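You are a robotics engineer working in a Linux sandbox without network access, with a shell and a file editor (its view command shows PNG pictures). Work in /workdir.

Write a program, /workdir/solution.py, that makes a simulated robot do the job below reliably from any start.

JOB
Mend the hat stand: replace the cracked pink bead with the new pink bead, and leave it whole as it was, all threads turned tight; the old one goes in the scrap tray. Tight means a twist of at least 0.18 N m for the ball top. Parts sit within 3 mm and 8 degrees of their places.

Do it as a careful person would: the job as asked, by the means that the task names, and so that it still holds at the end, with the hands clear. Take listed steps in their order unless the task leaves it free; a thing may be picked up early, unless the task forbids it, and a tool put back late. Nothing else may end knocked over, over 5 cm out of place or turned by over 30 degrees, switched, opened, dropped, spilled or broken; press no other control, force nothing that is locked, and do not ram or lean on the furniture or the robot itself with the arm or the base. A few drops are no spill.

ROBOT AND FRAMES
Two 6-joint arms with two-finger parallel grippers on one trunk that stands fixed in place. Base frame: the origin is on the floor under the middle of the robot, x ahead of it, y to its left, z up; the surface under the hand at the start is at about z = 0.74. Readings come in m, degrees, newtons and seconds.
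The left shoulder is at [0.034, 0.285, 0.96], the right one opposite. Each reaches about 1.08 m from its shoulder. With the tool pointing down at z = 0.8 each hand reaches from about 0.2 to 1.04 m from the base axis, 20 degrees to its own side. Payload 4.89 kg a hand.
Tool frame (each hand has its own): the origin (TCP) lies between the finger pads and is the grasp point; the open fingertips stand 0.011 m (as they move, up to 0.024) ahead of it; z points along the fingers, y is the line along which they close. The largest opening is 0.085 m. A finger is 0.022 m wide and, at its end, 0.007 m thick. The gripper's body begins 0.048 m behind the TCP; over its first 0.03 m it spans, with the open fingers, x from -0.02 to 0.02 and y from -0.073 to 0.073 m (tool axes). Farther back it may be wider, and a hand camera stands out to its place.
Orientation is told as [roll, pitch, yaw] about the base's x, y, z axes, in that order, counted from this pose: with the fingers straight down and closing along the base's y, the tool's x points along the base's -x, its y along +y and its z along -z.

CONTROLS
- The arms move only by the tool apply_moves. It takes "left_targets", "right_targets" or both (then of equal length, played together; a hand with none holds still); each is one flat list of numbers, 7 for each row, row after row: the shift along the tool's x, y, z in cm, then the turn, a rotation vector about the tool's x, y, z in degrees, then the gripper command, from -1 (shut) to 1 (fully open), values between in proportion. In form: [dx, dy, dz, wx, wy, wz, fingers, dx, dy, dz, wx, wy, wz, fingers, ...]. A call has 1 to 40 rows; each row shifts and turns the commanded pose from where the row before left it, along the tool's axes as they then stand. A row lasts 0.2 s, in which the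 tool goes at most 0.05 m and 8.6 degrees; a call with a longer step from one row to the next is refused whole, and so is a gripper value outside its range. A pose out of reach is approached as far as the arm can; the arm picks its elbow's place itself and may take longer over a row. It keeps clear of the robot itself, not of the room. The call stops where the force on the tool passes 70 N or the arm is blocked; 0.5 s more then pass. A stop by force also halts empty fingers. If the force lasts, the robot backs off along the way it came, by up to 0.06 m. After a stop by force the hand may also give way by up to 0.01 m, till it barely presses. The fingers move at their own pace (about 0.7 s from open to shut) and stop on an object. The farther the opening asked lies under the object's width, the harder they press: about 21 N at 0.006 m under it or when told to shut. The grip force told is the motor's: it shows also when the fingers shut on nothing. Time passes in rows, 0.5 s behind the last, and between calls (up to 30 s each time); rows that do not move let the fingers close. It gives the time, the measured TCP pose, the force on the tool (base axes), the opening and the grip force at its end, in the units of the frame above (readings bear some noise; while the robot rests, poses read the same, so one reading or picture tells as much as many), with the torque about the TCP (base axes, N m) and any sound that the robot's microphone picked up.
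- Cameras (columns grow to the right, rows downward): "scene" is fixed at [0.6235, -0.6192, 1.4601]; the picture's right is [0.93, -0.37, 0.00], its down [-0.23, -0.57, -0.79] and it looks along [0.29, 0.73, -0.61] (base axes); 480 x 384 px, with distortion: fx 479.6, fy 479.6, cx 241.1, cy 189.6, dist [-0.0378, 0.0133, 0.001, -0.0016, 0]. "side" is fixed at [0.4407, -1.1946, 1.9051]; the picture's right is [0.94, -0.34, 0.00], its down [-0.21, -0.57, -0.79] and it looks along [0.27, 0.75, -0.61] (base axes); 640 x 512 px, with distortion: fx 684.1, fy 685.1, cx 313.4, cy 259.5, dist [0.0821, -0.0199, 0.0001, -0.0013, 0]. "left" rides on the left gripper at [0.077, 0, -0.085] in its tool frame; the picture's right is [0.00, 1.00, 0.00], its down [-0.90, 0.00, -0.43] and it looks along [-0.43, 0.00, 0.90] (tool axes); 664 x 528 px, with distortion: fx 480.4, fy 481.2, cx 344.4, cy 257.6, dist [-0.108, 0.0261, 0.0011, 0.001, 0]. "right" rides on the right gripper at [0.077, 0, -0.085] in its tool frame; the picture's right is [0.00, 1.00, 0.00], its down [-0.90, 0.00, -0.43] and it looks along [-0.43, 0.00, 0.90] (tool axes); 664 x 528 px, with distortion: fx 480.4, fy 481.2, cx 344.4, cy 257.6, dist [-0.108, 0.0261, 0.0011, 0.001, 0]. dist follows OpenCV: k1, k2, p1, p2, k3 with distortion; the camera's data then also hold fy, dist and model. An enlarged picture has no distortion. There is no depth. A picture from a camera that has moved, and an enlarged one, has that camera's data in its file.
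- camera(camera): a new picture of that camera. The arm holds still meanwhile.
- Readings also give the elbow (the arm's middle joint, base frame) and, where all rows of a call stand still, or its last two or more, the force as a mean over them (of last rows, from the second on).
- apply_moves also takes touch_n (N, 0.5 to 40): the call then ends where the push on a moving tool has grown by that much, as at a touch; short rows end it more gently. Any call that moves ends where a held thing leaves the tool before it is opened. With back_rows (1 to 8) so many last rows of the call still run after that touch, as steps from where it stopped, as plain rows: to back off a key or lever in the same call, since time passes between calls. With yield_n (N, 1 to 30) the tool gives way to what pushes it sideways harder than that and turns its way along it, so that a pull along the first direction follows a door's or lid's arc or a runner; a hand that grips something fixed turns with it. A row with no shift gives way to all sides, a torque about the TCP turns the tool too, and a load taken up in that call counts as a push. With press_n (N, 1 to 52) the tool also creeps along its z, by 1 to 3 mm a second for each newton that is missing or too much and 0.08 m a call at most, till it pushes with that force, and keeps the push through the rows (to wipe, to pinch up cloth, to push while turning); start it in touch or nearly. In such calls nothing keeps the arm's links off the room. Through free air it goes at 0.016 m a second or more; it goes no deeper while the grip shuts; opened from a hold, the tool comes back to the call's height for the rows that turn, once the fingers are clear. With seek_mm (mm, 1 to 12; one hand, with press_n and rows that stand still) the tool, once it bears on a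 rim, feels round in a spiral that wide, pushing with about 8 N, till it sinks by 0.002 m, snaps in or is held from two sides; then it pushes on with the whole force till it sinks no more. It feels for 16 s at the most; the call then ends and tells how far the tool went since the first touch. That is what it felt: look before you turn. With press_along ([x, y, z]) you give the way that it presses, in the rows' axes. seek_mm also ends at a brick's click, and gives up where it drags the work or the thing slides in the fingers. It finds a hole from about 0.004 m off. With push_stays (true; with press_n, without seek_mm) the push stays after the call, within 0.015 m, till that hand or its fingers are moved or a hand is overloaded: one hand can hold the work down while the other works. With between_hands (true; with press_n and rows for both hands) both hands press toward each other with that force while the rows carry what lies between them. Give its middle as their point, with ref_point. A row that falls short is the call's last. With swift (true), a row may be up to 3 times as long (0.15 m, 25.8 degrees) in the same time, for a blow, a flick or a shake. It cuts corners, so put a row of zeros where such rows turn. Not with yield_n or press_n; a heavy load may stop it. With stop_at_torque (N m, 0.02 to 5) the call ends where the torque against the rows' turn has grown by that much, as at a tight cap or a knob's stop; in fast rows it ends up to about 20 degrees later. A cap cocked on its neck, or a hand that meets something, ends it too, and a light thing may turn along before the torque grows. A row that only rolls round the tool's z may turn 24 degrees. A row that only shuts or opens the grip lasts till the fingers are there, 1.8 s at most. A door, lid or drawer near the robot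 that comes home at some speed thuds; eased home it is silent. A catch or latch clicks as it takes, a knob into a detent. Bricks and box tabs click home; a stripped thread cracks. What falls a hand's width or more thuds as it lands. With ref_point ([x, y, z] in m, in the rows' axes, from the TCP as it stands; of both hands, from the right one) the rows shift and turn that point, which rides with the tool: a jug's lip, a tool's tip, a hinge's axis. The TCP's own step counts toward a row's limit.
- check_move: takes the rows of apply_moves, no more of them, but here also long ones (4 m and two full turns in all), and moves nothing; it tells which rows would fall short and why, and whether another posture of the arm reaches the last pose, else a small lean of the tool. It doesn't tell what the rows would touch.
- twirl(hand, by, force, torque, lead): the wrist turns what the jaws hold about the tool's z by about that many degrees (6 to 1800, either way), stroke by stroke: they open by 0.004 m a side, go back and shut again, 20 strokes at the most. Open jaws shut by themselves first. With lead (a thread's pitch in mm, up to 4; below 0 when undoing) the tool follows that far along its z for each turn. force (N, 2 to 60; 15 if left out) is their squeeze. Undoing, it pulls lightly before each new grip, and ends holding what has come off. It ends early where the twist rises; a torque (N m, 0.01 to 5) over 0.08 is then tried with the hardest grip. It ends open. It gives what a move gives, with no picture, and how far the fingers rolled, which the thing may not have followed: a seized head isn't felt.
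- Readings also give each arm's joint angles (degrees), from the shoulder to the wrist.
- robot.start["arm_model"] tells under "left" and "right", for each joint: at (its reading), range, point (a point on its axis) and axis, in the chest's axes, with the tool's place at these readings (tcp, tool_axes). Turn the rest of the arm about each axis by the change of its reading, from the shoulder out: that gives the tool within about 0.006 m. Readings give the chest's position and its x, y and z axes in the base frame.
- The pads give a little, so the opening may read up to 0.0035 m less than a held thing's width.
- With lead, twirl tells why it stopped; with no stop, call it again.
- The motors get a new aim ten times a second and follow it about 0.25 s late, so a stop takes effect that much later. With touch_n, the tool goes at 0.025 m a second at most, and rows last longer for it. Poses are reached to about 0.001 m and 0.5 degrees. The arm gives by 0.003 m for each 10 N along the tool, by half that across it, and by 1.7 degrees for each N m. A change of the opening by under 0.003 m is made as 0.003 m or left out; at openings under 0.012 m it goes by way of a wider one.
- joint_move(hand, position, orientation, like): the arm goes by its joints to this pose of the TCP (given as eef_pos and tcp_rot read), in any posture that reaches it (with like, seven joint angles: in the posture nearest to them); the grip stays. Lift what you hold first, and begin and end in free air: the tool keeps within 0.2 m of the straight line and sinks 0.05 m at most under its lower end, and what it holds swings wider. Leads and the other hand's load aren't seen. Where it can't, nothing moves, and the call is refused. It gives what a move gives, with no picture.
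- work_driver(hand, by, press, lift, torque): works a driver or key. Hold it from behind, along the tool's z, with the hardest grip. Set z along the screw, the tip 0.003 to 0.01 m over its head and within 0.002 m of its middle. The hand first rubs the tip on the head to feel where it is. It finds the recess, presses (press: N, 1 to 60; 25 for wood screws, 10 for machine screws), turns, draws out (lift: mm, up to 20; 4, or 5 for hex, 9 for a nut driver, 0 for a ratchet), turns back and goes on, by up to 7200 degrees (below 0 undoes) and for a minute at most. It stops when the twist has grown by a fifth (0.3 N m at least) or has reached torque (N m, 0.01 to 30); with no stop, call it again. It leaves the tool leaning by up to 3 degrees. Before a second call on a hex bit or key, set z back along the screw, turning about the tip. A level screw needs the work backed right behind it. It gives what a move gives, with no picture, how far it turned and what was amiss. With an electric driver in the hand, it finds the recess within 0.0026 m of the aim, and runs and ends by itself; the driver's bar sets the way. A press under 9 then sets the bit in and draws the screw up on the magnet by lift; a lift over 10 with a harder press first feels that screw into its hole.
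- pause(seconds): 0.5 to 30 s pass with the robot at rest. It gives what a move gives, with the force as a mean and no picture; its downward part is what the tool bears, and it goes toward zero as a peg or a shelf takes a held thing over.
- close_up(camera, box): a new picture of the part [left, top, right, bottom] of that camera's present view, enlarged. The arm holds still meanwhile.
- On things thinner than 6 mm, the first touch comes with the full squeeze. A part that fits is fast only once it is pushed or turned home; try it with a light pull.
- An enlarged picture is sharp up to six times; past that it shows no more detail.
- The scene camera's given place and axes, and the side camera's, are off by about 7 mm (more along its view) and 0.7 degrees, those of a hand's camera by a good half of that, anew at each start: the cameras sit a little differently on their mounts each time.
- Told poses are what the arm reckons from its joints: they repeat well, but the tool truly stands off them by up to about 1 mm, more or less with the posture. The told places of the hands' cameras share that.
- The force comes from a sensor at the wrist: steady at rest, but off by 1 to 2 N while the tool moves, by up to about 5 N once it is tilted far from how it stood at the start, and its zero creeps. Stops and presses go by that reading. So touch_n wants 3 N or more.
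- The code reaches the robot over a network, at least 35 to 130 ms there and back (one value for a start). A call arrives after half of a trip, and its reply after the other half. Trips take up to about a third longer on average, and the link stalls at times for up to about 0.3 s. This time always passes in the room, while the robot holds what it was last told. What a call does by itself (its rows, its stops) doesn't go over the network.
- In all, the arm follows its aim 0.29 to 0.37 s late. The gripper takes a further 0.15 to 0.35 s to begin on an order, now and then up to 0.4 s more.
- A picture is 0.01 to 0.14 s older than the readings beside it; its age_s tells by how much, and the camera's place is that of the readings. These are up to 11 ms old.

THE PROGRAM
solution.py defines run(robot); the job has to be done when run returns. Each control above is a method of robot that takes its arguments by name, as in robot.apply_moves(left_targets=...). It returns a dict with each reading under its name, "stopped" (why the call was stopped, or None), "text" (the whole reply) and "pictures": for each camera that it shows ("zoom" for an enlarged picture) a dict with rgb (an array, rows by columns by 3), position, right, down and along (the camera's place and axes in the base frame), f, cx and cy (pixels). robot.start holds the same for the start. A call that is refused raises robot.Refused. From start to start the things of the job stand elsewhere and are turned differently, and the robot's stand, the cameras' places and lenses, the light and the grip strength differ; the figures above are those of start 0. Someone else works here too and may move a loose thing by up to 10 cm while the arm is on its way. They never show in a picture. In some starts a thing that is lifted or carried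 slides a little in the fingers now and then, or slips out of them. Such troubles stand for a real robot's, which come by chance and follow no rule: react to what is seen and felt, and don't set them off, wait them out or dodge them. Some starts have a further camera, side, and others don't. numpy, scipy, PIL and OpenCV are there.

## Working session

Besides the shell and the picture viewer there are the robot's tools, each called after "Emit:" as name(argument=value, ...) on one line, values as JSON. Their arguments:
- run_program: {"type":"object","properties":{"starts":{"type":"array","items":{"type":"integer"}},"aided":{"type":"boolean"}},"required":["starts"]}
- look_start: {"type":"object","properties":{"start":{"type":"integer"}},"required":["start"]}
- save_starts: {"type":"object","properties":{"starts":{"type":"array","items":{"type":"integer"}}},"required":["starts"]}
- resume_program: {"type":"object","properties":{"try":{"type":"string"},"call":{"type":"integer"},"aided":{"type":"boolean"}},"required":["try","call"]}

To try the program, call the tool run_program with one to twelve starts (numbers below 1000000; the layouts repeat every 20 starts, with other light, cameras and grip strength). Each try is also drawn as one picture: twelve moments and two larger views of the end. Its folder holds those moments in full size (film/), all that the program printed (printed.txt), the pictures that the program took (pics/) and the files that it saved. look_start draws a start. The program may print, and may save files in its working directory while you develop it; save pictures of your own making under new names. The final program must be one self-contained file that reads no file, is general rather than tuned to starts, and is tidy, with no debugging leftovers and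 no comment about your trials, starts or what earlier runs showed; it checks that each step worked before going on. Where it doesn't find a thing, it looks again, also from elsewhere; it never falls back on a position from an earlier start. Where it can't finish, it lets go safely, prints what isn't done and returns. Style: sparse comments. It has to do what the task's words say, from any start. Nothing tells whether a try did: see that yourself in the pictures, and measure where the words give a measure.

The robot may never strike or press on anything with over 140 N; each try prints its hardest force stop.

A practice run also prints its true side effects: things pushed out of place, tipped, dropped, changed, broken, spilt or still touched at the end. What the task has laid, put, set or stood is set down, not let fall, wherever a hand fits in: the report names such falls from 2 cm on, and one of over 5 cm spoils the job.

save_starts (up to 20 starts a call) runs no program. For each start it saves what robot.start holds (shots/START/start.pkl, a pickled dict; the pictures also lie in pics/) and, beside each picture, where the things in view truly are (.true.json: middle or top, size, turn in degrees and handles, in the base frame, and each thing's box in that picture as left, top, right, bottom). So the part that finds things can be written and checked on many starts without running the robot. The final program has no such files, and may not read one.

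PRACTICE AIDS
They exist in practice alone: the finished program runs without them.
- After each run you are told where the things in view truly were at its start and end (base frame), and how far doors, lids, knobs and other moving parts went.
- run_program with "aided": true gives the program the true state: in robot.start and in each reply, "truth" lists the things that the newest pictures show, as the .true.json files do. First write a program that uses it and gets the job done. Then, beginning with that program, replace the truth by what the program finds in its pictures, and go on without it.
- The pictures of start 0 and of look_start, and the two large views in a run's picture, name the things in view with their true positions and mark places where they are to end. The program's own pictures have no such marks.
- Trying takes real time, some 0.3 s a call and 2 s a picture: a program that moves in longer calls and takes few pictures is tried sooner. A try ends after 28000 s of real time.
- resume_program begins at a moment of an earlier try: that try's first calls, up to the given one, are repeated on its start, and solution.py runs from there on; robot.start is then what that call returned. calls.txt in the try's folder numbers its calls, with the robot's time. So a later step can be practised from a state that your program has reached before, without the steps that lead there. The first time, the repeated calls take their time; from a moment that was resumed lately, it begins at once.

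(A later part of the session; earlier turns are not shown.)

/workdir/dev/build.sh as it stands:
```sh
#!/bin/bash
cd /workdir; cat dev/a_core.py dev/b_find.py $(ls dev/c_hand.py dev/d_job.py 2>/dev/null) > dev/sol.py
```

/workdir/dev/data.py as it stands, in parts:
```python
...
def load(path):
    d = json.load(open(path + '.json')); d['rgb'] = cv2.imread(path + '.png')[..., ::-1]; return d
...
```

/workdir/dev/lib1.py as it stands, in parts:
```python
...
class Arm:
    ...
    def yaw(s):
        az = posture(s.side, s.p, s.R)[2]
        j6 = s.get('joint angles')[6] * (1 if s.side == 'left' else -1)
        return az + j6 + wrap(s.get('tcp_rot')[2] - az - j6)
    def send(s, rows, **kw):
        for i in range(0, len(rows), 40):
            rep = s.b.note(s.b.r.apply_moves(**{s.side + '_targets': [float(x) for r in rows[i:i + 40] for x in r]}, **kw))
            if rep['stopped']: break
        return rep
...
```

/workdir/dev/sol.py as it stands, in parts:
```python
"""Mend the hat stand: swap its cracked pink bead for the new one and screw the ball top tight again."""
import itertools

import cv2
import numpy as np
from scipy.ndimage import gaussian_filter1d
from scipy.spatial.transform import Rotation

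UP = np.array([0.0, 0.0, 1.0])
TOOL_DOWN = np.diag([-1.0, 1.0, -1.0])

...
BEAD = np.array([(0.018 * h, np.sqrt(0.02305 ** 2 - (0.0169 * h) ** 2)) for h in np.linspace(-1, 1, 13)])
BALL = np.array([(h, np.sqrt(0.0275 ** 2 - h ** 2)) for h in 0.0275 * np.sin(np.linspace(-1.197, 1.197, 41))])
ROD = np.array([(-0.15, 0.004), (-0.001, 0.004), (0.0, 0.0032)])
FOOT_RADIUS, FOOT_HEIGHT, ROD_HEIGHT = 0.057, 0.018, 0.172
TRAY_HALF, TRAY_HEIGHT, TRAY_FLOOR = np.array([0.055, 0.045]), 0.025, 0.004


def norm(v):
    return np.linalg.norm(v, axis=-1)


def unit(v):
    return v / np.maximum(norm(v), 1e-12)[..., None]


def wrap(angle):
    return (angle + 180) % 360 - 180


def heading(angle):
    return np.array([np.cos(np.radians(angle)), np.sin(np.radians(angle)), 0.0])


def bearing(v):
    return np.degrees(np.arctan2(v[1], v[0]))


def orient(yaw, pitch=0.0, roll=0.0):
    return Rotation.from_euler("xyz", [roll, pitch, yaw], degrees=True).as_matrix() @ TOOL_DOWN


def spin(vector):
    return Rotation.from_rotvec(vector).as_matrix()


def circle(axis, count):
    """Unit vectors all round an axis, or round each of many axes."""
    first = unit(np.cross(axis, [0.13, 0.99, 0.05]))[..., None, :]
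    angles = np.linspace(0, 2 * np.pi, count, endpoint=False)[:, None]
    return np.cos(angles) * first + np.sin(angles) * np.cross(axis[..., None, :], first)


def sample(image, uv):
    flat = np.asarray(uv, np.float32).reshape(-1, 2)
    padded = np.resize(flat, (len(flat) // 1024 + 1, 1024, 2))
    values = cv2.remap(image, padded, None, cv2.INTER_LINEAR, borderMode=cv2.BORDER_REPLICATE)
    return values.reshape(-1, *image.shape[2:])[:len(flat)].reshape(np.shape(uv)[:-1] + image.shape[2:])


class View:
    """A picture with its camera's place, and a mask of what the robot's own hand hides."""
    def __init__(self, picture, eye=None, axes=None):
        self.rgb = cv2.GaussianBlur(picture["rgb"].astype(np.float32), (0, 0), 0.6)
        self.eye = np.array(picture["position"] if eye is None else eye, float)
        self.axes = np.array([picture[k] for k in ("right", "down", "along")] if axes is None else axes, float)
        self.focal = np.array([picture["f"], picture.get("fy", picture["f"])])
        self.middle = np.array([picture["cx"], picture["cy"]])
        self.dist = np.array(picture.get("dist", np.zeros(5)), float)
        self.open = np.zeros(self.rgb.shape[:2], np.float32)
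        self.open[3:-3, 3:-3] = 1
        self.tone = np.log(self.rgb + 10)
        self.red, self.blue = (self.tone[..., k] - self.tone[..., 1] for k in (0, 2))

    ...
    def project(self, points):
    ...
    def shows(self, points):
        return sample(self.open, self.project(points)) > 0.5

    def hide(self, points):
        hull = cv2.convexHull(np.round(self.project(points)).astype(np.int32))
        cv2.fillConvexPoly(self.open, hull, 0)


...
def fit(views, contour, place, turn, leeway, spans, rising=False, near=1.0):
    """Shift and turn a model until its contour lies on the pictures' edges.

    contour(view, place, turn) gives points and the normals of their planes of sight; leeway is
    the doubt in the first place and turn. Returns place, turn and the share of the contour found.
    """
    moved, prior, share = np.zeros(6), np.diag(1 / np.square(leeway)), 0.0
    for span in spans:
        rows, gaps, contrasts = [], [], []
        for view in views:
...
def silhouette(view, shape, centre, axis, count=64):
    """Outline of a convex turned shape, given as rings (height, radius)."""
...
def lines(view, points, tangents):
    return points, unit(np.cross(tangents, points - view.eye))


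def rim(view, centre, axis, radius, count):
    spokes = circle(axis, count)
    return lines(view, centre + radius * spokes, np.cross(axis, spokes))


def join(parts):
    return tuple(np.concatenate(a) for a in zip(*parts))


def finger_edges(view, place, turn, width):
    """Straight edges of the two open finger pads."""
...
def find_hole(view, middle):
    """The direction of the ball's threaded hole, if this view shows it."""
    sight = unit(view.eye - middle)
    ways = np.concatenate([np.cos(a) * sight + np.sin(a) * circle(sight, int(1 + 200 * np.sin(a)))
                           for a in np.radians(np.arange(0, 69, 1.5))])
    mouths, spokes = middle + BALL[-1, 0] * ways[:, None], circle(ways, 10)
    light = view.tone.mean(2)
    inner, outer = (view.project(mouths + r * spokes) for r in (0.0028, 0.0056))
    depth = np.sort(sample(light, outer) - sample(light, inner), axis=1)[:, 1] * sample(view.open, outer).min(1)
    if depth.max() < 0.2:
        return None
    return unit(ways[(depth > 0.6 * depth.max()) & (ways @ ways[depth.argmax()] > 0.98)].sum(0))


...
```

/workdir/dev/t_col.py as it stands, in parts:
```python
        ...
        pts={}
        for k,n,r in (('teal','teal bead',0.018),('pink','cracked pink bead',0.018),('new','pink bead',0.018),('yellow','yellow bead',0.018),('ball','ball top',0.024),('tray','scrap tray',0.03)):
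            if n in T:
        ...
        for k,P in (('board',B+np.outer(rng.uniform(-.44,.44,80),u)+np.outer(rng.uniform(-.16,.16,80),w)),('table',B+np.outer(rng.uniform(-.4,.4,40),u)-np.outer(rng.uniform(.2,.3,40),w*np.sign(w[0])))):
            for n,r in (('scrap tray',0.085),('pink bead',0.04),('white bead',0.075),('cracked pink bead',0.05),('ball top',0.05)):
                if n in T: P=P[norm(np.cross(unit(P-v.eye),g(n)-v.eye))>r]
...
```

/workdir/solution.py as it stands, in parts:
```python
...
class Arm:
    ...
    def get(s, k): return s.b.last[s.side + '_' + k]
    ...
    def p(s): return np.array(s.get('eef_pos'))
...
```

```bash
cd /workdir && mkdir -p dev/old && cp dev/a_core.py dev/b_find.py dev/data.py dev/sol.py dev/old/ && python - <<'EOF'
s=open('dev/a_core.py').read()
s=s.replace("""import itertools

import cv2
import numpy as np
from scipy.ndimage import gaussian_filter1d
from scipy.spatial.transform import Rotation
""","""import itertools
from typing import NamedTuple

import cv2
import numpy as np
from scipy.ndimage import gaussian_filter1d
from scipy.spatial.distance import cdist
from scipy.spatial.transform import Rotation
""")
s=s.replace("""TRAY_HALF, TRAY_HEIGHT, TRAY_FLOOR = np.array([0.055, 0.045]), 0.025, 0.004

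""","""TRAY_HALF, TRAY_HEIGHT, TRAY_FLOOR = np.array([0.055, 0.045]), 0.025, 0.004
THREAD_LEAD, THREAD_LENGTH = 0.00125, 0.008
TIGHT = 0.26

# The stretch of table that is searched, at about the height of the work board.
TABLE_MIDDLE, TABLE_REACH = np.array([0.74, 0.0, 0.749]), (0.33, 0.7)

YAWS, PITCHES = np.arange(-170, 171, 10), np.arange(-35, 56, 5)
STILL = [0.0] * 6


class Setback(Exception):
    \"\"\"A step went wrong; a fresh look and another try may mend it.\"\"\"

""")
s=s.replace("""def bearing(v):
    return np.degrees(np.arctan2(v[1], v[0]))


def orient(yaw, pitch=0.0, roll=0.0):
    return Rotation.from_euler("xyz", [roll, pitch, yaw], degrees=True).as_matrix() @ TOOL_DOWN
""","""def bearing(v):
    return np.degrees(np.arctan2(v[..., 1], v[..., 0]))


def dot(a, b):
    return (a * b).sum(-1)


def degrees_of(cosine):
    return np.degrees(np.arccos(np.clip(cosine, -1, 1)))


def orient(yaw, pitch=0.0, roll=0.0):
    angles = np.stack(np.broadcast_arrays(roll, pitch, yaw), -1)
    return Rotation.from_euler("xyz", angles, degrees=True).as_matrix() @ TOOL_DOWN
""")
open('dev/a_core.py','w').write(s)
EOF
cat > dev/b_find.py <<'EOF'


def frame(axis):
    first = circle(axis, 1)[0]
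    return np.c_[first, np.cross(axis, first), axis]


def unhidden(view, contour, balls):
    """The part of a contour that none of these balls (x, y, z, radius) stands in front of."""
    points, normals = contour
    sight, seen = unit(points - view.eye), np.ones(len(points), bool)
    for ball in balls:
        seen &= (norm(np.cross(sight, ball[:3] - view.eye)) > ball[3] + 0.001) | (
            sight @ (ball[:3] - view.eye) > norm(points - view.eye))
    return points[seen], normals[seen]


def grid(middle, reach, step=0.0025):
    x, y = (np.arange(-r, r + step / 2, step) for r in np.broadcast_to(reach, 2))
    return middle + np.stack(np.meshgrid(x, y, [0.0], indexing="ij"), -1).reshape(-1, 3)


def balls_at(points, radius):
    points = np.reshape(points, (-1, 3))
    return np.c_[points, np.full(len(points), radius)]


def peaks(places, scores, least, count=3):
    found = []
    while len(found) < count and len(scores) and scores.max() > least:
        found.append(places[scores.argmax()])
        scores = np.where(norm(places - found[-1]) > 0.015, scores, 0)
    return found


def pixels(view, place, length):
    return max(4, round(length * view.focal[0] / norm(place - view.eye)))


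def spans_for(view, place):
    first = pixels(view, place, 0.003)
    return first, max(3, first // 2), 3, 2


class Sighting(NamedTuple):
    share: float
    place: np.ndarray
    axis: np.ndarray


def best_of(sightings):
    return max(sightings, key=lambda sighting: sighting.share)


class Part:
    """A bead or the ball top. The seat is where its middle should lie in the tool's frame."""

    def __init__(self, name, colour, shape):
        self.name, self.colour, self.shape = name, colour, shape
        self.half, self.radius = shape[:, 0].max(), shape[:, 1].max()
        self.opening = 2 * self.radius + 0.014
        self.seat = np.array([-0.001, 0, 0.008]) if shape is BEAD else np.zeros(3)
        self.place, self.axis, self.axis_known = None, UP, True

    def balls(self):
        return balls_at(self.place, self.radius)

    def tilt(self, axis):
        return degrees_of(np.abs(axis[..., 2]) if self.shape is BEAD else axis[..., 2])

    def rest_height(self, axis):
        return self.half if min(self.tilt(axis), self.tilt(-axis)) < 15 else self.radius

    def contour(self, view, place, axis):
        parts = [silhouette(view, self.shape, place, axis)]
        if self.shape is BEAD:
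            for end in (axis, -axis):
                face, spokes = place + self.half * end, circle(end, 32)
                points, normals = rim(view, face, end, BEAD[0, 1], 32)
                facing = unit(view.eye - face) @ end
                seen = (facing > 0) | (dot(unit(view.eye - points), spokes + end) > 0.2)
                parts.append((points[seen], normals[seen]))
                if facing > 0.4:
                    parts.append(rim(view, face, end, 0.0058, 16))
        return join(parts)

    def likeness(self, view, places):
        """How much each place looks like this part's middle, by colour and by a round outline."""
        scores, some = np.zeros(len(places)), np.flatnonzero(view.shows(places))
        spokes, colour = circle(unit(places[some] - view.eye), 20) * self.radius, view.colour(self.colour)
        inside = np.maximum(*(sample(colour, view.project(places[some, None] + k * spokes[:, ::2]))
                              for k in (0.6, 0.83))).mean(1)
        some, spokes, inside = some[inside > 0.3], spokes[inside > 0.3], inside[inside > 0.3]
        if not len(some):
            return scores
        middle, edge = view.project(places[some, None]), view.project(places[some, None] + spokes)
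        blur = 0.05 * np.median(norm(edge - middle))
        gx, gy = (cv2.Sobel(cv2.GaussianBlur(view.tone, (0, 0), 0.5 * blur), -1, *d) * blur for d in ((1, 0), (0, 1)))
        tensor = np.stack([dot(gx, gx) - dot(gy, gy), 2 * dot(gx, gy), dot(gx, gx) + dot(gy, gy)], -1)
        along, across, total = np.moveaxis(sample(cv2.GaussianBlur(tensor, (0, 0), blur), edge), -1, 0)
        x, y = np.moveaxis(unit(edge - middle), -1, 0)
        roundness = ((x * x - y * y) * along + 2 * x * y * across) / (total + 0.05) * sample(view.open, edge)
        scores[some] = roundness.mean(1) * inside
        return scores

    def measure(self, views, place, axis, tilt=1e-4, cover=()):
        def contour(view, place, turn):
            return unhidden(view, self.contour(view, place, turn[:, 2]), cover)

        leeway = [0.005] * 3 + [tilt if self.shape is BEAD else 1e-4] * 3
        place, turn, share = fit(views, contour, place, frame(axis), leeway, spans_for(views[0], place))
        return Sighting(share, place, turn[:, 2])

    def find(self, view, places, cover=()):
        """The part, standing or lying, if its middle is at one of these places."""
        for guess in peaks(places, self.likeness(view, places), 0.35 if self.shape is BEAD else 0.55):
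            best = self.measure([view], guess, UP if self.shape is BEAD else self.axis, cover=cover)
            if self.shape is BEAD and best.share < 0.8:
                lying = best_of(self.measure([view], guess + 0.004 * UP, heading(a), 0.3, cover)
                                for a in range(0, 180, 30))
                best = lying if lying.share > best.share + 0.05 and self.tilt(lying.axis) > 15 else best
            if best.share > 0.62 and view.shows(best.place + self.radius * circle(view.axes[2], 12)).mean() > 0.6:
                return best
        return None


def find_hole(view, middle):
    """The direction of the ball's threaded hole, if this view shows it."""
    sight = unit(view.eye - middle)
    ways = np.concatenate([np.cos(a) * sight + np.sin(a) * circle(sight, int(1 + 200 * np.sin(a)))
                           for a in np.radians(np.arange(0, 64, 1.5))])
    mouths, spokes = middle + BALL[-1, 0] * ways[:, None], circle(ways, 10)
    light = view.tone.mean(2)
    inner, outer = (view.project(mouths + r * spokes) for r in (0.0028, 0.0056))
    depth = np.sort(sample(light, outer) - sample(light, inner), axis=1)[:, 1] * sample(view.open, outer).min(1)
    if depth.max() < 0.2:
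        return None
    return unit(ways[(depth > 0.6 * depth.max()) & (ways @ ways[depth.argmax()] > 0.98)].sum(0))


class Stand:
    """The foot and its rod, with the parts on it from the bottom up; lift is how far the ball is unscrewed."""
    name = "hat stand"

    def __init__(self, stack):
        self.stack, self.lift, self.place, self.axis = stack, 0.0, None, UP

    @property
    def tip(self):
        return self.place + UP * ROD_HEIGHT

    def height(self, part):
        """The height of a part's middle, where it is on the rod or would come to be."""
        below = self.stack.index(part) if part in self.stack else len(self.stack)
        if part.shape is BALL:
            return FOOT_HEIGHT + 8 * BEAD[-1, 0] + part.half + self.lift
        return FOOT_HEIGHT + (2 * below + 1) * part.half

    def seat(self, part):
        return self.place + UP * self.height(part)

    def balls(self, skip=None):
        rings = [self.place + UP * FOOT_HEIGHT / 2 + r * circle(UP, count) for r, count in ((0.048, 24), (0.03, 12))]
        rod = np.linspace(self.place + UP * 0.09, self.tip - UP * 0.003, 12)
        return np.concatenate([balls_at(np.concatenate(rings), FOOT_HEIGHT / 2), balls_at(rod, 0.005),
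                               *(balls_at(self.seat(part), part.radius) for part in self.stack if part is not skip)])

    def contour(self, view, foot, _):
        balls = [balls_at(foot + UP * self.height(part), part.radius)[0] for part in self.stack]
        contours = [rim(view, foot + UP * (FOOT_HEIGHT - 0.0015), UP, FOOT_RADIUS, 32)]
        if self.stack[-1].shape is BEAD:
            contours.append(silhouette(view, ROD, foot + UP * ROD_HEIGHT, UP, 32))
        contours = [unhidden(view, contour, balls) for contour in contours]
        for k, part in enumerate(self.stack):
            contours.append(unhidden(view, part.contour(view, balls[k][:3], UP), balls[k + 1:]))
        return join(contours)

    def find(self, view, middle, reach, rise=0.0005):
        places, top = grid(middle, reach), UP * self.height(self.stack[-1])
        scores = sum(part.likeness(view, places + UP * self.height(part)) for part in self.stack if part.colour)
        for guess in peaks(places, scores, 0.3):
            foot, _, share = fit([view], self.contour, guess, np.eye(3), [0.004, 0.004, rise] + [1e-4] * 3,
                                 spans_for(view, guess + top))
            if share > 0.5 and view.shows(foot + top):
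                return Sighting(share, foot, UP)
        return None


class Tray:
    """The scrap tray: the middle of its underside, and the way its long side runs."""
    name = "scrap tray"
    place = axis = None

    @property
    def turn(self):
        return np.c_[self.axis, np.cross(UP, self.axis), UP]

    @staticmethod
    def sides(place, turn, count, corner):
        for k, sign in itertools.product((0, 1), (1, -1)):
            run = np.linspace(-1, 1, count)[:, None] * (TRAY_HALF[1 - k] - corner) * turn[:, 1 - k]
            yield place + sign * TRAY_HALF[k] * turn[:, k] + run, turn[:, 1 - k], sign * turn[:, k]

    def balls(self):
        return np.concatenate([balls_at(points + UP * (TRAY_HEIGHT - 0.003) - 0.001 * facing, 0.003)
                               for points, _, facing in self.sides(self.place, self.turn, 14, 0.002)])

    def holds(self, places):
        return np.all(np.abs((places - self.place) @ self.turn)[..., :2] < TRAY_HALF - 0.005, axis=-1)

    def contour(self, view, place, turn):
        parts = []
        for points, run, facing in self.sides(place, turn, 12, 0.008):
            if (view.eye - points[0]) @ facing < 0:
                points = points + UP * TRAY_HEIGHT
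            normals = lines(view, points, run)[1]
            parts.append((points, normals * np.sign(normals @ facing)[:, None]))
        return join(parts)

    def find(self, view, middle, reach):
        step, size = 0.002, 2 * TRAY_HALF
        places = grid(middle + UP * TRAY_HEIGHT / 2, reach, step)
        rows = len(np.unique(places[:, 0]))
        grey = (sample(view.colour("grey"), view.project(places)) > 0.5).reshape(rows, -1).astype(np.uint8)
        grey = cv2.morphologyEx(grey, cv2.MORPH_OPEN, np.ones((2, 2), np.uint8))
        for outline in cv2.findContours(grey, cv2.RETR_EXTERNAL, cv2.CHAIN_APPROX_SIMPLE)[0]:
            corners = cv2.boxPoints(cv2.minAreaRect(outline))[:, ::-1] * step
            sides = np.diff(corners[:3], axis=0)
            if np.any(np.abs(np.sort(norm(sides))[::-1] - size - 0.015) > 0.03):
                continue
            guess = np.r_[places[0, :2] + corners.mean(0), middle[2]]
            spans = [pixels(view, guess, doubt) for doubt in (0.01, 0.007, 0.005)]
            place, turn, share = max((fit([view], self.contour, guess, spin(UP * np.radians(bearing(side))),
                                          [0.01, 0.01, 0.001, 1e-4, 1e-4, 0.2], spans, True, 0.7 * spans[-1])
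                                      for side in sides), key=lambda result: result[2])
            if share > 0.7 and view.shows(self.contour(view, place, turn)[0]).mean() > 0.85:
                return Sighting(share, place, heading(bearing(turn[:, 0])))
        return None


class Bench:
    """What is known of the things on the table. A thing whose place is None has to be looked for."""

    def __init__(self):
        self.cracked, self.new = Part("cracked pink bead", "pink", BEAD), Part("new pink bead", "pink", BEAD)
        self.teal, self.ball = Part("teal bead", "teal", BEAD), Part("ball top", "wood", BALL)
        self.stand = Stand([Part("white bead", None, BEAD), Part("yellow bead", "yellow", BEAD),
                            self.cracked, self.teal, self.ball])
        self.tray, self.loose = Tray(), [self.new]
        self.level, self.spots = None, None

    @property
    def things(self):
        return [self.stand, self.tray, *self.loose]

    @property
    def known(self):
        return [thing for thing in self.things if thing.place is not None]

    def where(self, part):
        return self.stand.seat(part) if part in self.stand.stack else part.place

    def room(self, balls, skip=None):
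        """For each set of balls, the least gap to the things on the table and to what stands behind them."""
        others = np.concatenate([np.empty((0, 4))] + [thing.balls(skip) if thing is self.stand else thing.balls()
                                                      for thing in self.known if thing is not skip])
        if self.stand.place is None:
            return np.ones(len(balls))
        gaps = (cdist(balls[..., :3].reshape(-1, 3), others[:, :3]) - others[:, 3]).min(1).reshape(len(balls), -1)
        behind = self.stand.place[0] + 0.2 + 0.3 * (balls[..., 2] - self.level) - balls[..., 0]
        return (np.minimum(gaps, behind) - balls[..., 3]).min(1)

    def find_loose(self, view, part, middle, reach):
        places = grid(middle, reach)
        places[:, 2] = self.level + part.half
        if self.stand.place is None:
            return None
        places[norm((places - self.stand.place)[:, :2]) < FOOT_RADIUS, 2] += FOOT_HEIGHT
        others = [balls_at(self.where(other), other.radius)[0] for other in self.stand.stack + self.loose
                  if other is not part and self.where(other) is not None]
        for other in others:
            places = places[norm(np.cross(unit(places - view.eye), other[:3] - view.eye)) > 0.02]
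        return part.find(view, places, others)

    def find(self, view, thing):
        """Look for a thing round its last place or, if it has none, all over the table."""
        middle, reach = (TABLE_MIDDLE, TABLE_REACH) if thing.place is None else (thing.place, 0.115)
        if self.level is None:
            return thing.find(view, middle, reach, 0.01) if thing is self.stand else None
        middle = np.r_[middle[:2], self.level]
        if thing is self.stand:
            return thing.find(view, middle, reach)
        if thing is self.tray:
            return thing.find(view, middle, np.add(reach, 0.08))
        return self.find_loose(view, thing, middle, reach)

    def notice(self, view, wanted=None):
        """Follow things that were moved and measure the wanted one anew. True if that one was seen."""
        seen = False
        for thing in self.things:
            found = self.find(view, thing)
            if not found:
                continue
            if thing is wanted or found.share > 0.7 and (
                    thing.place is None or norm(found.place - thing.place) > 0.01):
                self.put(thing, found)
                seen |= thing is wanted
        return seen

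    def put(self, thing, found):
        if thing is self.tray and thing.place is not None:
            for part in self.loose:
                if part.place is not None and thing.holds(part.place):
                    part.place = part.place + (found.place - thing.place) * [1, 1, 0]
        thing.place, thing.axis = found.place, found.axis
        if self.level is None:
            self.level = found.place[2]

    def map_board(self, views):
        """Note the bare, level places on the work board."""
        step = 0.005
        places = grid(np.r_[self.stand.place[:2], self.level], (0.2, 0.5), step)
        bare = np.zeros(len(places), bool)
        for view in views:
            hue = sample(cv2.GaussianBlur(view.red + 0.6 * view.blue, (0, 0), 2), view.project(places))
            shown = view.shows(places)
            around = shown & (np.abs(norm(places - self.stand.place) - 0.135) < 0.065)
            if around.sum() > 100:
                bare |= shown & (hue < np.median(hue[around]) + 0.03)
        bare = cv2.medianBlur(bare.reshape(81, -1).astype(np.uint8), 3)
        margin = step * cv2.distanceTransform(np.pad(bare, 1), cv2.DIST_L2, 3)[1:-1, 1:-1]
        self.spots = np.c_[places, margin.ravel()]

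    def spot_merit(self, places, skip):
        """How free the places are of other things, in metres; zero is free enough."""
        merit = np.zeros(len(places))
        for thing in self.known:
            if thing is not skip:
                wanted = 0.1 if thing in self.loose else 0.13
                merit += np.minimum(norm((places - thing.place)[:, :2]) - wanted, 0)
        return merit
EOF
cat > dev/c_hand.py <<'EOF'


class Pose(NamedTuple):
    """A tool pose, or an array of them. The yaw is not wrapped, since the wrist has end stops."""
    place: np.ndarray
    yaw: float
    pitch: float

    @property
    def turn(self):
        return orient(self.yaw, self.pitch)

    def shifted(self, by):
        return self._replace(place=self.place + by)

    def back(self, length):
        return self.shifted(-length * self.turn[..., 2])

    def at(self, index):
        return Pose(*(field[index] for field in self))


def aimed(point, offset, yaw, pitch):
    """The pose that brings an offset in the tool's frame to a point."""
    return Pose(point - orient(yaw, pitch) @ offset, yaw, pitch)


def between(start, end, step):
    count = max(norm(end.place - start.place) / step, np.hypot(end.yaw - start.yaw, end.pitch - start.pitch) / 7.5)
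    return Pose(*(np.linspace(a, b, int(count) + 2) for a, b in zip(start, end)))


def fingertip(width):
    return 0.057 * np.sqrt(1 - (width / 0.114 - 0.1045) ** 2) - 0.0327


def gripper_balls(width):
    """The gripper and its camera as balls (x, y, z, radius) in the tool's frame."""
    pad, tip = width / 2, fingertip(width)
    finger = np.array([(x, pad + 0.0035, tip - 0.004, 0.004) for x in (-0.007, 0, 0.007)] + [
        (-0.005, pad + 0.007, tip - 0.015, 0.007), (0.005, pad + 0.007, tip - 0.015, 0.007),
        (0, pad + 0.011, tip - 0.032, 0.013), (0, pad + 0.014, -0.048, 0.02), (0, 0.03, -0.07, 0.022)])
    body = [(0, 0, -0.07, 0.022), (0, 0, -0.1, 0.04), (0, 0, -0.135, 0.045), (0, 0, -0.18, 0.045),
            (0, 0, -0.24, 0.07), (0.077, 0, -0.095, 0.03), (-0.055, 0, -0.105, 0.025)]
    return np.concatenate([finger, finger * [1, -1, 1, 1], body])


class Hand:
    """One arm with its gripper, its camera and the part it holds."""

    def __init__(self, robot, side, readings):
        self.robot, self.side, self.readings = robot, side, readings
        self.sign = 1 if side == "left" else -1
        self.shoulder = np.add(readings["chest position"], readings["arm_model"][side]["point"][0])
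        self.rest = Pose(np.array([0.52, 0.33 * self.sign, 1.18]), -25.0 * self.sign, -22.0)
        self.opening, self.load, self.seat, self.load_axis = 0.085, None, None, None
        picture = readings["pictures"][side]
        self.camera_axes = np.array([picture[k] for k in ("right", "down", "along")]) @ self.turn
        self.camera_eye = (picture["position"] - self.reading("eef_pos")) @ self.turn

    def reading(self, name):
        return np.array(self.readings[f"{self.side}_{name}"], float)

    @property
    def turn(self):
        roll, pitch, yaw = self.reading("tcp_rot")
        return orient(yaw, pitch, roll)

    @property
    def pose(self):
        _, pitch, yaw = self.reading("tcp_rot")
        pose = Pose(self.reading("eef_pos"), yaw, pitch)
        guess = bearing(self.arm(pose)[0]) + self.sign * self.reading("joint angles")[6]
        return pose._replace(yaw=guess + wrap(yaw - guess))

    @property
    def held(self):
        return self.reading("eef_pos") + self.turn @ self.seat

    def arm(self, pose):
        """The way the arm points, the axis of its wrist's second joint, and that joint's place."""
        along = pose.turn[..., 2]
        wrist = pose.place - 0.242 * along - self.shoulder
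        angle = np.radians(bearing(wrist)) + self.sign * np.arcsin(0.134 / np.maximum(norm(wrist[..., :2]), 0.134))
        ahead = np.stack([np.cos(angle), np.sin(angle), 0 * angle], -1)
        link = unit(np.cross(along, np.cross(UP, ahead)))
        return ahead, link, wrist - 0.1 * link

    def azimuth(self, point):
        return bearing(self.arm(Pose(point, 0.0, 0.0))[0])

    def slack(self, pose):
        """How much farther the arm could stretch; negative where it cannot take the pose."""
        ahead, link, joint = self.arm(pose)
        roll = np.degrees(np.arctan2(-dot(pose.turn[..., 1], link), -dot(pose.turn[..., 0], link)))
        rough = pose.yaw - bearing(ahead)
        stretch = np.hypot(dot(joint, ahead), joint[..., 2])
        return np.where((np.abs(rough + wrap(roll - rough)) < 172) & (stretch > 0.25), 0.808 - stretch, -1)

    def balls(self, poses, width, loaded=False):
        """The gripper, wrist and forearm as balls, for each of an array of poses."""
        local = gripper_balls(width)
        if loaded:
            local = np.concatenate([local, balls_at(self.seat, self.load.radius)])
        ahead, _, joint = self.arm(poses)
        forearm = joint + 0.134 * self.sign * np.cross(UP, ahead)
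        links = self.shoulder + np.stack([joint, (joint + forearm) / 2, forearm, 0.87 * forearm, 0.74 * forearm], 1)
        middles = np.concatenate([poses.place[:, None] + local[:, :3] @ poses.turn.swapaxes(1, 2), links], 1)
        return np.dstack([middles, np.tile(np.r_[local[:, 3], [0.055] * 5], (len(middles), 1))])

    def call(self, name, **arguments):
        reply = getattr(self.robot, name)(**arguments)
        self.readings.update(reply)
        if self.load and not self.gripping():
            raise Setback(f"the {self.load.name} slipped out of the fingers")
        return reply["stopped"]

    def gripping(self):
        return self.reading("width") > self.opening + 0.003

    def pause(self, seconds=0.5):
        self.call("pause", seconds=seconds)

    def send(self, rows, **stops):
        """Play rows of shifts and turns. True if one of the stops asked for ended them."""
        fingers = float(np.clip(self.opening / 0.0425 - 1, -1, 1))
        for first in range(0, len(rows), 40):
            targets = [float(x) for row in rows[first:first + 40] for x in (*row, fingers)]
            stopped = self.call("apply_moves", **{f"{self.side}_targets": targets}, **stops)
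            if stopped and stops and ("as much as was asked" in stopped or "torque grew" in stopped):
                return True
            if stopped:
                raise Setback(f"the {self.side} arm stopped: {stopped}")
        return False

    def rows(self, route, step):
        rows, place, turn = [], self.reading("eef_pos"), self.turn
        for start, end in zip([self.pose, *route], route):
            path = between(start, end, step)
            for next_place, next_turn in zip(path.place[1:], path.turn[1:]):
                rows.append([*((next_place - place) @ turn * 100),
                             *Rotation.from_matrix(turn.T @ next_turn).as_rotvec(degrees=True)])
                place, turn = next_place, next_turn
        return rows

    def move(self, *route, step=0.035, **stops):
        return self.send(self.rows(route, step) + [STILL], **stops)

    def settle(self, goal, within=0.0003):
        for _ in range(4):
            pose = self.pose
            if norm(pose.place - goal.place) < within and np.hypot(pose.yaw - goal.yaw, pose.pitch - goal.pitch) < 1:
                return
            self.move(goal, step=0.01)
        if norm(self.pose.place - goal.place) > 0.002:
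            raise Setback(f"the {self.side} hand does not get to its place")

    def nudge(self, shift):
        self.send([[*(shift @ self.turn * 100), 0, 0, 0], STILL, STILL])

    def twist(self, angle, rate, rise=0.0, pivot=np.zeros(3), **stops):
        """Turn about the upright line through a point in the tool's frame."""
        count = max(1, int(np.ceil(abs(angle) / rate)))
        axis = UP @ self.turn if abs(self.pose.pitch) > 2 else -UP
        turn = axis * angle / count
        shift = pivot - spin(np.radians(turn)) @ pivot + axis * rise / count
        return self.send([[*(100 * shift), *turn]] * count + [STILL], **stops)

    def set_opening(self, opening):
        if abs(opening - self.opening) > 0.001:
            self.opening = opening
            self.send([STILL])

    def close_on(self, part):
        self.set_opening(2 * part.radius - 0.014)
        if abs(self.reading("width") - 2 * part.radius + 0.0015) > 0.004:
            raise Setback(f"the fingers did not close well on the {part.name}")

    def hold(self, part, place):
        self.load = part
        self.seat, self.load_axis = (place - self.reading("eef_pos")) @ self.turn, part.axis @ self.turn

    def let_go(self):
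        part, self.load = self.load, None
        part.place, part.axis = self.held, self.turn @ self.load_axis
        self.set_opening(part.opening)

    def picture(self):
        self.pause()
        return self.robot.camera(camera=self.side)["pictures"][self.side]

    def calibrate(self, pictures):
        """Find how the camera truly sits on the gripper, from the open fingers in its pictures."""
        mean = dict(pictures[0], rgb=np.mean([picture["rgb"] for picture in pictures], 0))
        place, turn, share = fit([View(mean, self.camera_eye, self.camera_axes)],
                                 lambda *args: finger_edges(*args, self.reading("width")), np.zeros(3), np.eye(3),
                                 [0.003] * 3 + [0.004] * 3, (35, 14, 6, 3), rising=True)
        if share > 0.7:
            self.camera_eye, self.camera_axes = (self.camera_eye - place) @ turn, self.camera_axes @ turn
        return share > 0.7

    def view(self, picture):
        return View(picture, self.reading("eef_pos") + self.turn @ self.camera_eye, self.camera_axes @ self.turn.T)

    def look(self):
        """A fresh view; it also tells how the held part sits in the fingers."""
        view = self.view(self.picture())
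        if self.load:
            self.check_load(view)
        return self.masked(view)

    def check_load(self, view):
        axis = self.turn @ self.load_axis
        best = self.load.measure([view], self.held, axis, 0.08)
        if best.share < 0.75:
            slides = itertools.product(np.arange(-0.008, 0.009, 0.004), [0], np.arange(-0.004, 0.013, 0.004))
            best = best_of([best] + [self.load.measure([view], self.held + self.turn @ slide, axis, 0.15)
                                     for slide in slides])
        if best.share > 0.55:
            self.seat, self.load_axis = (best.place - self.reading("eef_pos")) @ self.turn, best.axis @ self.turn

    def masked(self, view):
        pad, tip = self.reading("width") / 2, fingertip(self.reading("width"))
        boxes = [((-0.012, 0.012), (pad - 0.001, pad + 0.008), (-0.03, tip + 0.001)),
                 ((-0.01, 0.01), (pad, pad + 0.016), (-0.04, tip - 0.012)),
                 ((-0.02, 0.02), (pad + 0.003, 0.08), (-0.06, tip - 0.035))]
        for side, box in itertools.product((1, -1), boxes):
            view.hide(self.reading("eef_pos") + (np.array(list(itertools.product(*box))) * [1, side, 1]) @ self.turn.T)
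        if self.load:
            view.hide(self.held + 1.08 * self.load.radius * circle(unit(self.held - view.eye), 24))
        return view
EOF
```

```text
(no output)
```

```bash
cd /workdir && python - <<'EOF'
s=open('dev/b_find.py').read()
s=s.replace("""        self.place, self.axis, self.axis_known = None, UP, True
""","""        self.place, self.axis, self.axis_known = None, UP, True
        self.mistaken = []
""")
s=s.replace("""    def balls(self, skip=None):
        rings""","""    def balls(self, skip=()):
        rings""")
s=s.replace("for part in self.stack if part is not skip)])","for part in self.stack if part not in skip)])")
s=s.replace("    def find(self, view, middle, reach, rise=0.0005):","    def find(self, view, middle, reach, rise):")
i=s.index("class Bench:")
s=s[:i]+'''class Bench:
    """What is known of the things on the table. A thing whose place is None has to be looked for."""

    def __init__(self):
        self.cracked, self.new = Part("cracked pink bead", "pink", BEAD), Part("new pink bead", "pink", BEAD)
        self.teal, self.ball = Part("teal bead", "teal", BEAD), Part("ball top", "wood", BALL)
        self.stand = Stand([Part("white bead", None, BEAD), Part("yellow bead", "yellow", BEAD),
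                            self.cracked, self.teal, self.ball])
        self.tray, self.loose = Tray(), [self.new]
        self.level, self.level_known = TABLE_MIDDLE[2], False
        self.spots = None

    @property
    def things(self):
        return [self.stand, self.tray, *self.loose]

    @property
    def known(self):
        return [thing for thing in self.things if thing.place is not None]

    @property
    def missing(self):
        return [thing for thing in self.things if thing.place is None]

    def where(self, part):
        return self.stand.seat(part) if part in self.stand.stack else part.place

    def take(self, part):
        (self.loose if part in self.loose else self.stand.stack).remove(part)

    def lose(self, thing):
        """Forget the place of a thing that is not where it was thought to be."""
        if thing in self.loose:
            thing.mistaken = thing.mistaken[-1:] + [thing.place]
        thing.place = None
        return Setback(f"the {thing.name} is not where it was")

    def room(self, balls, skip=()):
        """For each set of balls, the least gap to the things on the table and to what stands behind them."""
        if self.stand.place is None:
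            return np.ones(len(balls))
        others = np.concatenate([self.stand.balls(skip)] + [thing.balls() for thing in self.known[1:]
                                                            if thing not in skip])
        gaps = (cdist(balls[..., :3].reshape(-1, 3), others[:, :3]) - others[:, 3]).min(1).reshape(len(balls), -1)
        behind = self.stand.place[0] + 0.2 + 0.3 * (balls[..., 2] - self.level) - balls[..., 0]
        return (np.minimum(gaps, behind) - balls[..., 3]).min(1)

    def find(self, view, thing):
        """Look for a thing round its last place or, if it has none, all over the table."""
        middle, reach = (TABLE_MIDDLE, TABLE_REACH) if thing.place is None else (thing.place, 0.115)
        middle = np.r_[middle[:2], self.level]
        if thing is self.stand:
            return thing.find(view, middle, reach, 0.0002 if self.level_known else 0.008)
        if self.stand.place is None:
            return None
        if thing is self.tray:
            return thing.find(view, middle, np.add(reach, 0.08))
        places = grid(middle + UP * thing.half, reach)
        places[norm((places - self.stand.place)[:, :2]) < FOOT_RADIUS, 2] += FOOT_HEIGHT
        others = [np.r_[self.where(other), other.radius] for other in self.stand.stack + self.loose
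                  if other is not thing and self.where(other) is not None]
        for other in [other[:3] for other in others] + (thing.mistaken if thing.place is None else []):
            places = places[norm(np.cross(unit(places - view.eye), other - view.eye)) > 0.02]
        return thing.find(view, places, others)

    def put(self, thing, found):
        if thing is self.tray and thing.place is not None:
            for part in self.loose:
                if part.place is not None and thing.holds(part.place):
                    part.place = part.place + (found.place - thing.place) * [1, 1, 0]
        thing.place, thing.axis = found.place, found.axis
        if thing is self.stand and not self.level_known:
            self.level = found.place[2]

    def notice(self, view, wanted=None):
        """Follow things that were moved and measure the wanted one anew. True if that one was seen."""
        seen = False
        for thing in self.known:
            found = self.find(view, thing)
            if found and (thing is wanted or found.share > 0.7 and norm((found.place - thing.place)[:2]) > 0.012):
                self.put(thing, found)
                seen |= thing is wanted
        hole = find_hole(view, self.ball.place) if seen and wanted is self.ball else None
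        if hole is not None:
            self.ball.axis, self.ball.axis_known = -hole, True
        return seen

    def seek(self, view):
        """Look for the missing things; a part that slipped may also have stayed on the rod."""
        for thing in self.missing:
            if thing in self.loose and self.stand.place is not None and self.on_rod(view, thing):
                self.loose.remove(thing)
                self.stand.stack.append(thing)
                thing.axis, thing.axis_known = UP, True
                continue
            found = self.find(view, thing)
            if found:
                self.put(thing, found)

    def on_rod(self, view, part):
        seat = self.stand.seat(part)
        if part.shape is BALL and len(self.stand.stack) < 4:
            return False
        found = part.find(view, grid(seat, 0.01))
        return found is not None and norm(found.place - seat) < 0.012

    def map_board(self, views):
        """Note the places on the work board, each with its distance from the board's edge and from clutter."""
        step = 0.005
        places = grid(self.stand.place, (0.2, 0.5), step)
        bare = np.zeros(len(places), bool)
        for view in views:
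            hue = sample(cv2.GaussianBlur(view.red + 0.6 * view.blue, (0, 0), 2), view.project(places))
            shown = view.shows(places)
            around = shown & (np.abs(norm(places - self.stand.place) - 0.135) < 0.065)
            if around.sum() > 100:
                bare |= shown & (hue < np.median(hue[around]) + 0.03)
        bare = cv2.medianBlur(bare.reshape(len(np.unique(places[:, 0])), -1).astype(np.uint8), 3)
        margin = step * cv2.distanceTransform(np.pad(bare, 1), cv2.DIST_L2, 3)[1:-1, 1:-1]
        self.spots = np.c_[places[:, :2], margin.ravel()]

    def free_spot(self, part, hands):
        """A place on the board where a part can wait: clear of the rest, near the stand, in reach of these hands."""
        places = self.spots[:, :2]
        away = places - self.stand.place[:2]
        merit = 4 * np.minimum(self.spots[:, 2] - 0.045, 0) - 0.1 * norm(away) - 0.1 * np.abs(away[:, 0])
        for thing in self.known:
            if thing is not part:
                merit += 2 * np.minimum(norm(places - thing.place[:2]) - (0.11 if thing in self.loose else 0.14), 0)
        for hand in hands:
            merit += 3 * np.minimum((0.92 if part.shape is BEAD else 0.84) - norm(places - hand.shoulder[:2]), 0)
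        return np.r_[places[merit.argmax()], self.level]
'''
open('dev/b_find.py','w').write(s)

s=open('dev/c_hand.py').read()
s=s.replace('''    def balls(self, poses, width, loaded=False):
        """The gripper, wrist and forearm as balls, for each of an array of poses."""
        local = gripper_balls(width)
        if loaded:
''','''    def balls(self, poses, opening=None):
        """Gripper, wrist and forearm as balls for an array of poses: as they are, or empty at this opening."""
        local = gripper_balls(opening or max(self.opening, self.reading("width")))
        if self.load and not opening:
''')
s=s.replace("0, 0, 0], STILL, STILL])","0, 0, 0]] + [STILL] * 3)")
i=s.index("    def look(self):"); j=s.index("    def masked(")
s=s[:i]+'''    def look(self):
        """A fresh view; it also tells how the held part sits in the fingers."""
        view = self.view(self.picture())
        if self.load:
            found = self.spot(view, self.load, self.held, self.turn @ self.load_axis)
            if found:
                self.hold(self.load, found)
        return self.masked(view)

    def spot(self, view, part, place, axis):
        """Measure a part that is between the fingers."""
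        best = part.measure([view], place, axis, 0.08)
        if best.share < 0.75:
            slides = itertools.product(np.arange(-0.008, 0.009, 0.004), [0], np.arange(-0.004, 0.013, 0.004))
            best = best_of([best] + [part.measure([view], place + self.turn @ slide, axis, 0.15) for slide in slides])
        return best if best.share > 0.55 else None

'''+s[j:]
s=s.replace('''    def hold(self, part, place):
        self.load = part
        self.seat, self.load_axis = (place - self.reading("eef_pos")) @ self.turn, part.axis @ self.turn
''','''    def hold(self, part, found):
        self.load = part
        self.seat, self.load_axis = (found.place - self.reading("eef_pos")) @ self.turn, found.axis @ self.turn
''')
open('dev/c_hand.py','w').write(s)
EOF
cat > dev/d_job.py <<'EOF'


class Turner:
    """Turns the ball on the rod, stroke by stroke. The way is 1 to unscrew it and -1 to screw it on."""

    def __init__(self, hands, bench, way):
        self.stand, self.ball, self.way = bench.stand, bench.ball, way
        top = self.stand.tip + UP * (self.ball.half + 0.006)
        # Near the end of its reach the hand has to lean, which leaves room for short strokes only.
        styles = [(0, 150)] + [(p, 60) for p in range(-5, -36, -5)] + [(p, 30) for p in (-25, -30, -35)]
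        hands = sorted(hands, key=lambda hand: norm(top - hand.shoulder))
        for (self.pitch, self.sweep), self.hand in itertools.product(styles, hands):
            self.azimuth = self.hand.azimuth(top)
            if self.hand.slack(Pose(top, self.azimuth + self.sweep * np.array([-1, 0, 1]), self.pitch)).min() > 0:
                break
        else:
            raise Setback("the ball top is out of reach")
        self.rate = 8 if self.pitch else 24
        self.start_yaw = self.azimuth - way * self.sweep
        self.most_strokes = 1800 // self.sweep
        self.bias, self.idle_force, self.idle_torque = np.zeros(3), 0.0, 0.0

    @property
    def push(self):
        return self.hand.reading("force")[2] - self.idle_force

    @property
    def torque(self):
        return abs(self.hand.reading("torque")[2] - self.idle_torque)

    def tare(self):
        self.idle_force, self.idle_torque = self.hand.reading("force")[2], self.hand.reading("torque")[2]

    def follow(self, middle):
        self.stand.place = np.r_[middle[:2], self.stand.place[2]]
        self.stand.lift += middle[2] - self.stand.seat(self.ball)[2]

    def look_from(self, yaw):
        """Turn the open fingers round the ball to this yaw and measure the ball between them."""
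        middle = self.stand.seat(self.ball)
        if abs(yaw - self.hand.pose.yaw) > 1:
            self.hand.twist(yaw - self.hand.pose.yaw, self.rate)
        self.hand.settle(Pose(middle, yaw, self.pitch), 0.0008)
        view = self.hand.view(self.hand.picture())
        found = self.hand.spot(view, self.ball, middle + self.bias, UP)
        if not found:
            raise Setback("the ball top is not between the fingers")
        return view, found.place

    def centre(self):
        """Views from three sides cancel the camera's error, which is then known for the last of them."""
        self.bias = np.zeros(3)
        views, places = zip(*(self.look_from(self.azimuth + self.way * k * self.sweep) for k in (1, 0, -1)))
        middle = self.ball.measure(views, np.mean(places, 0), UP).place
        self.bias = places[-1] - middle
        self.follow(middle)

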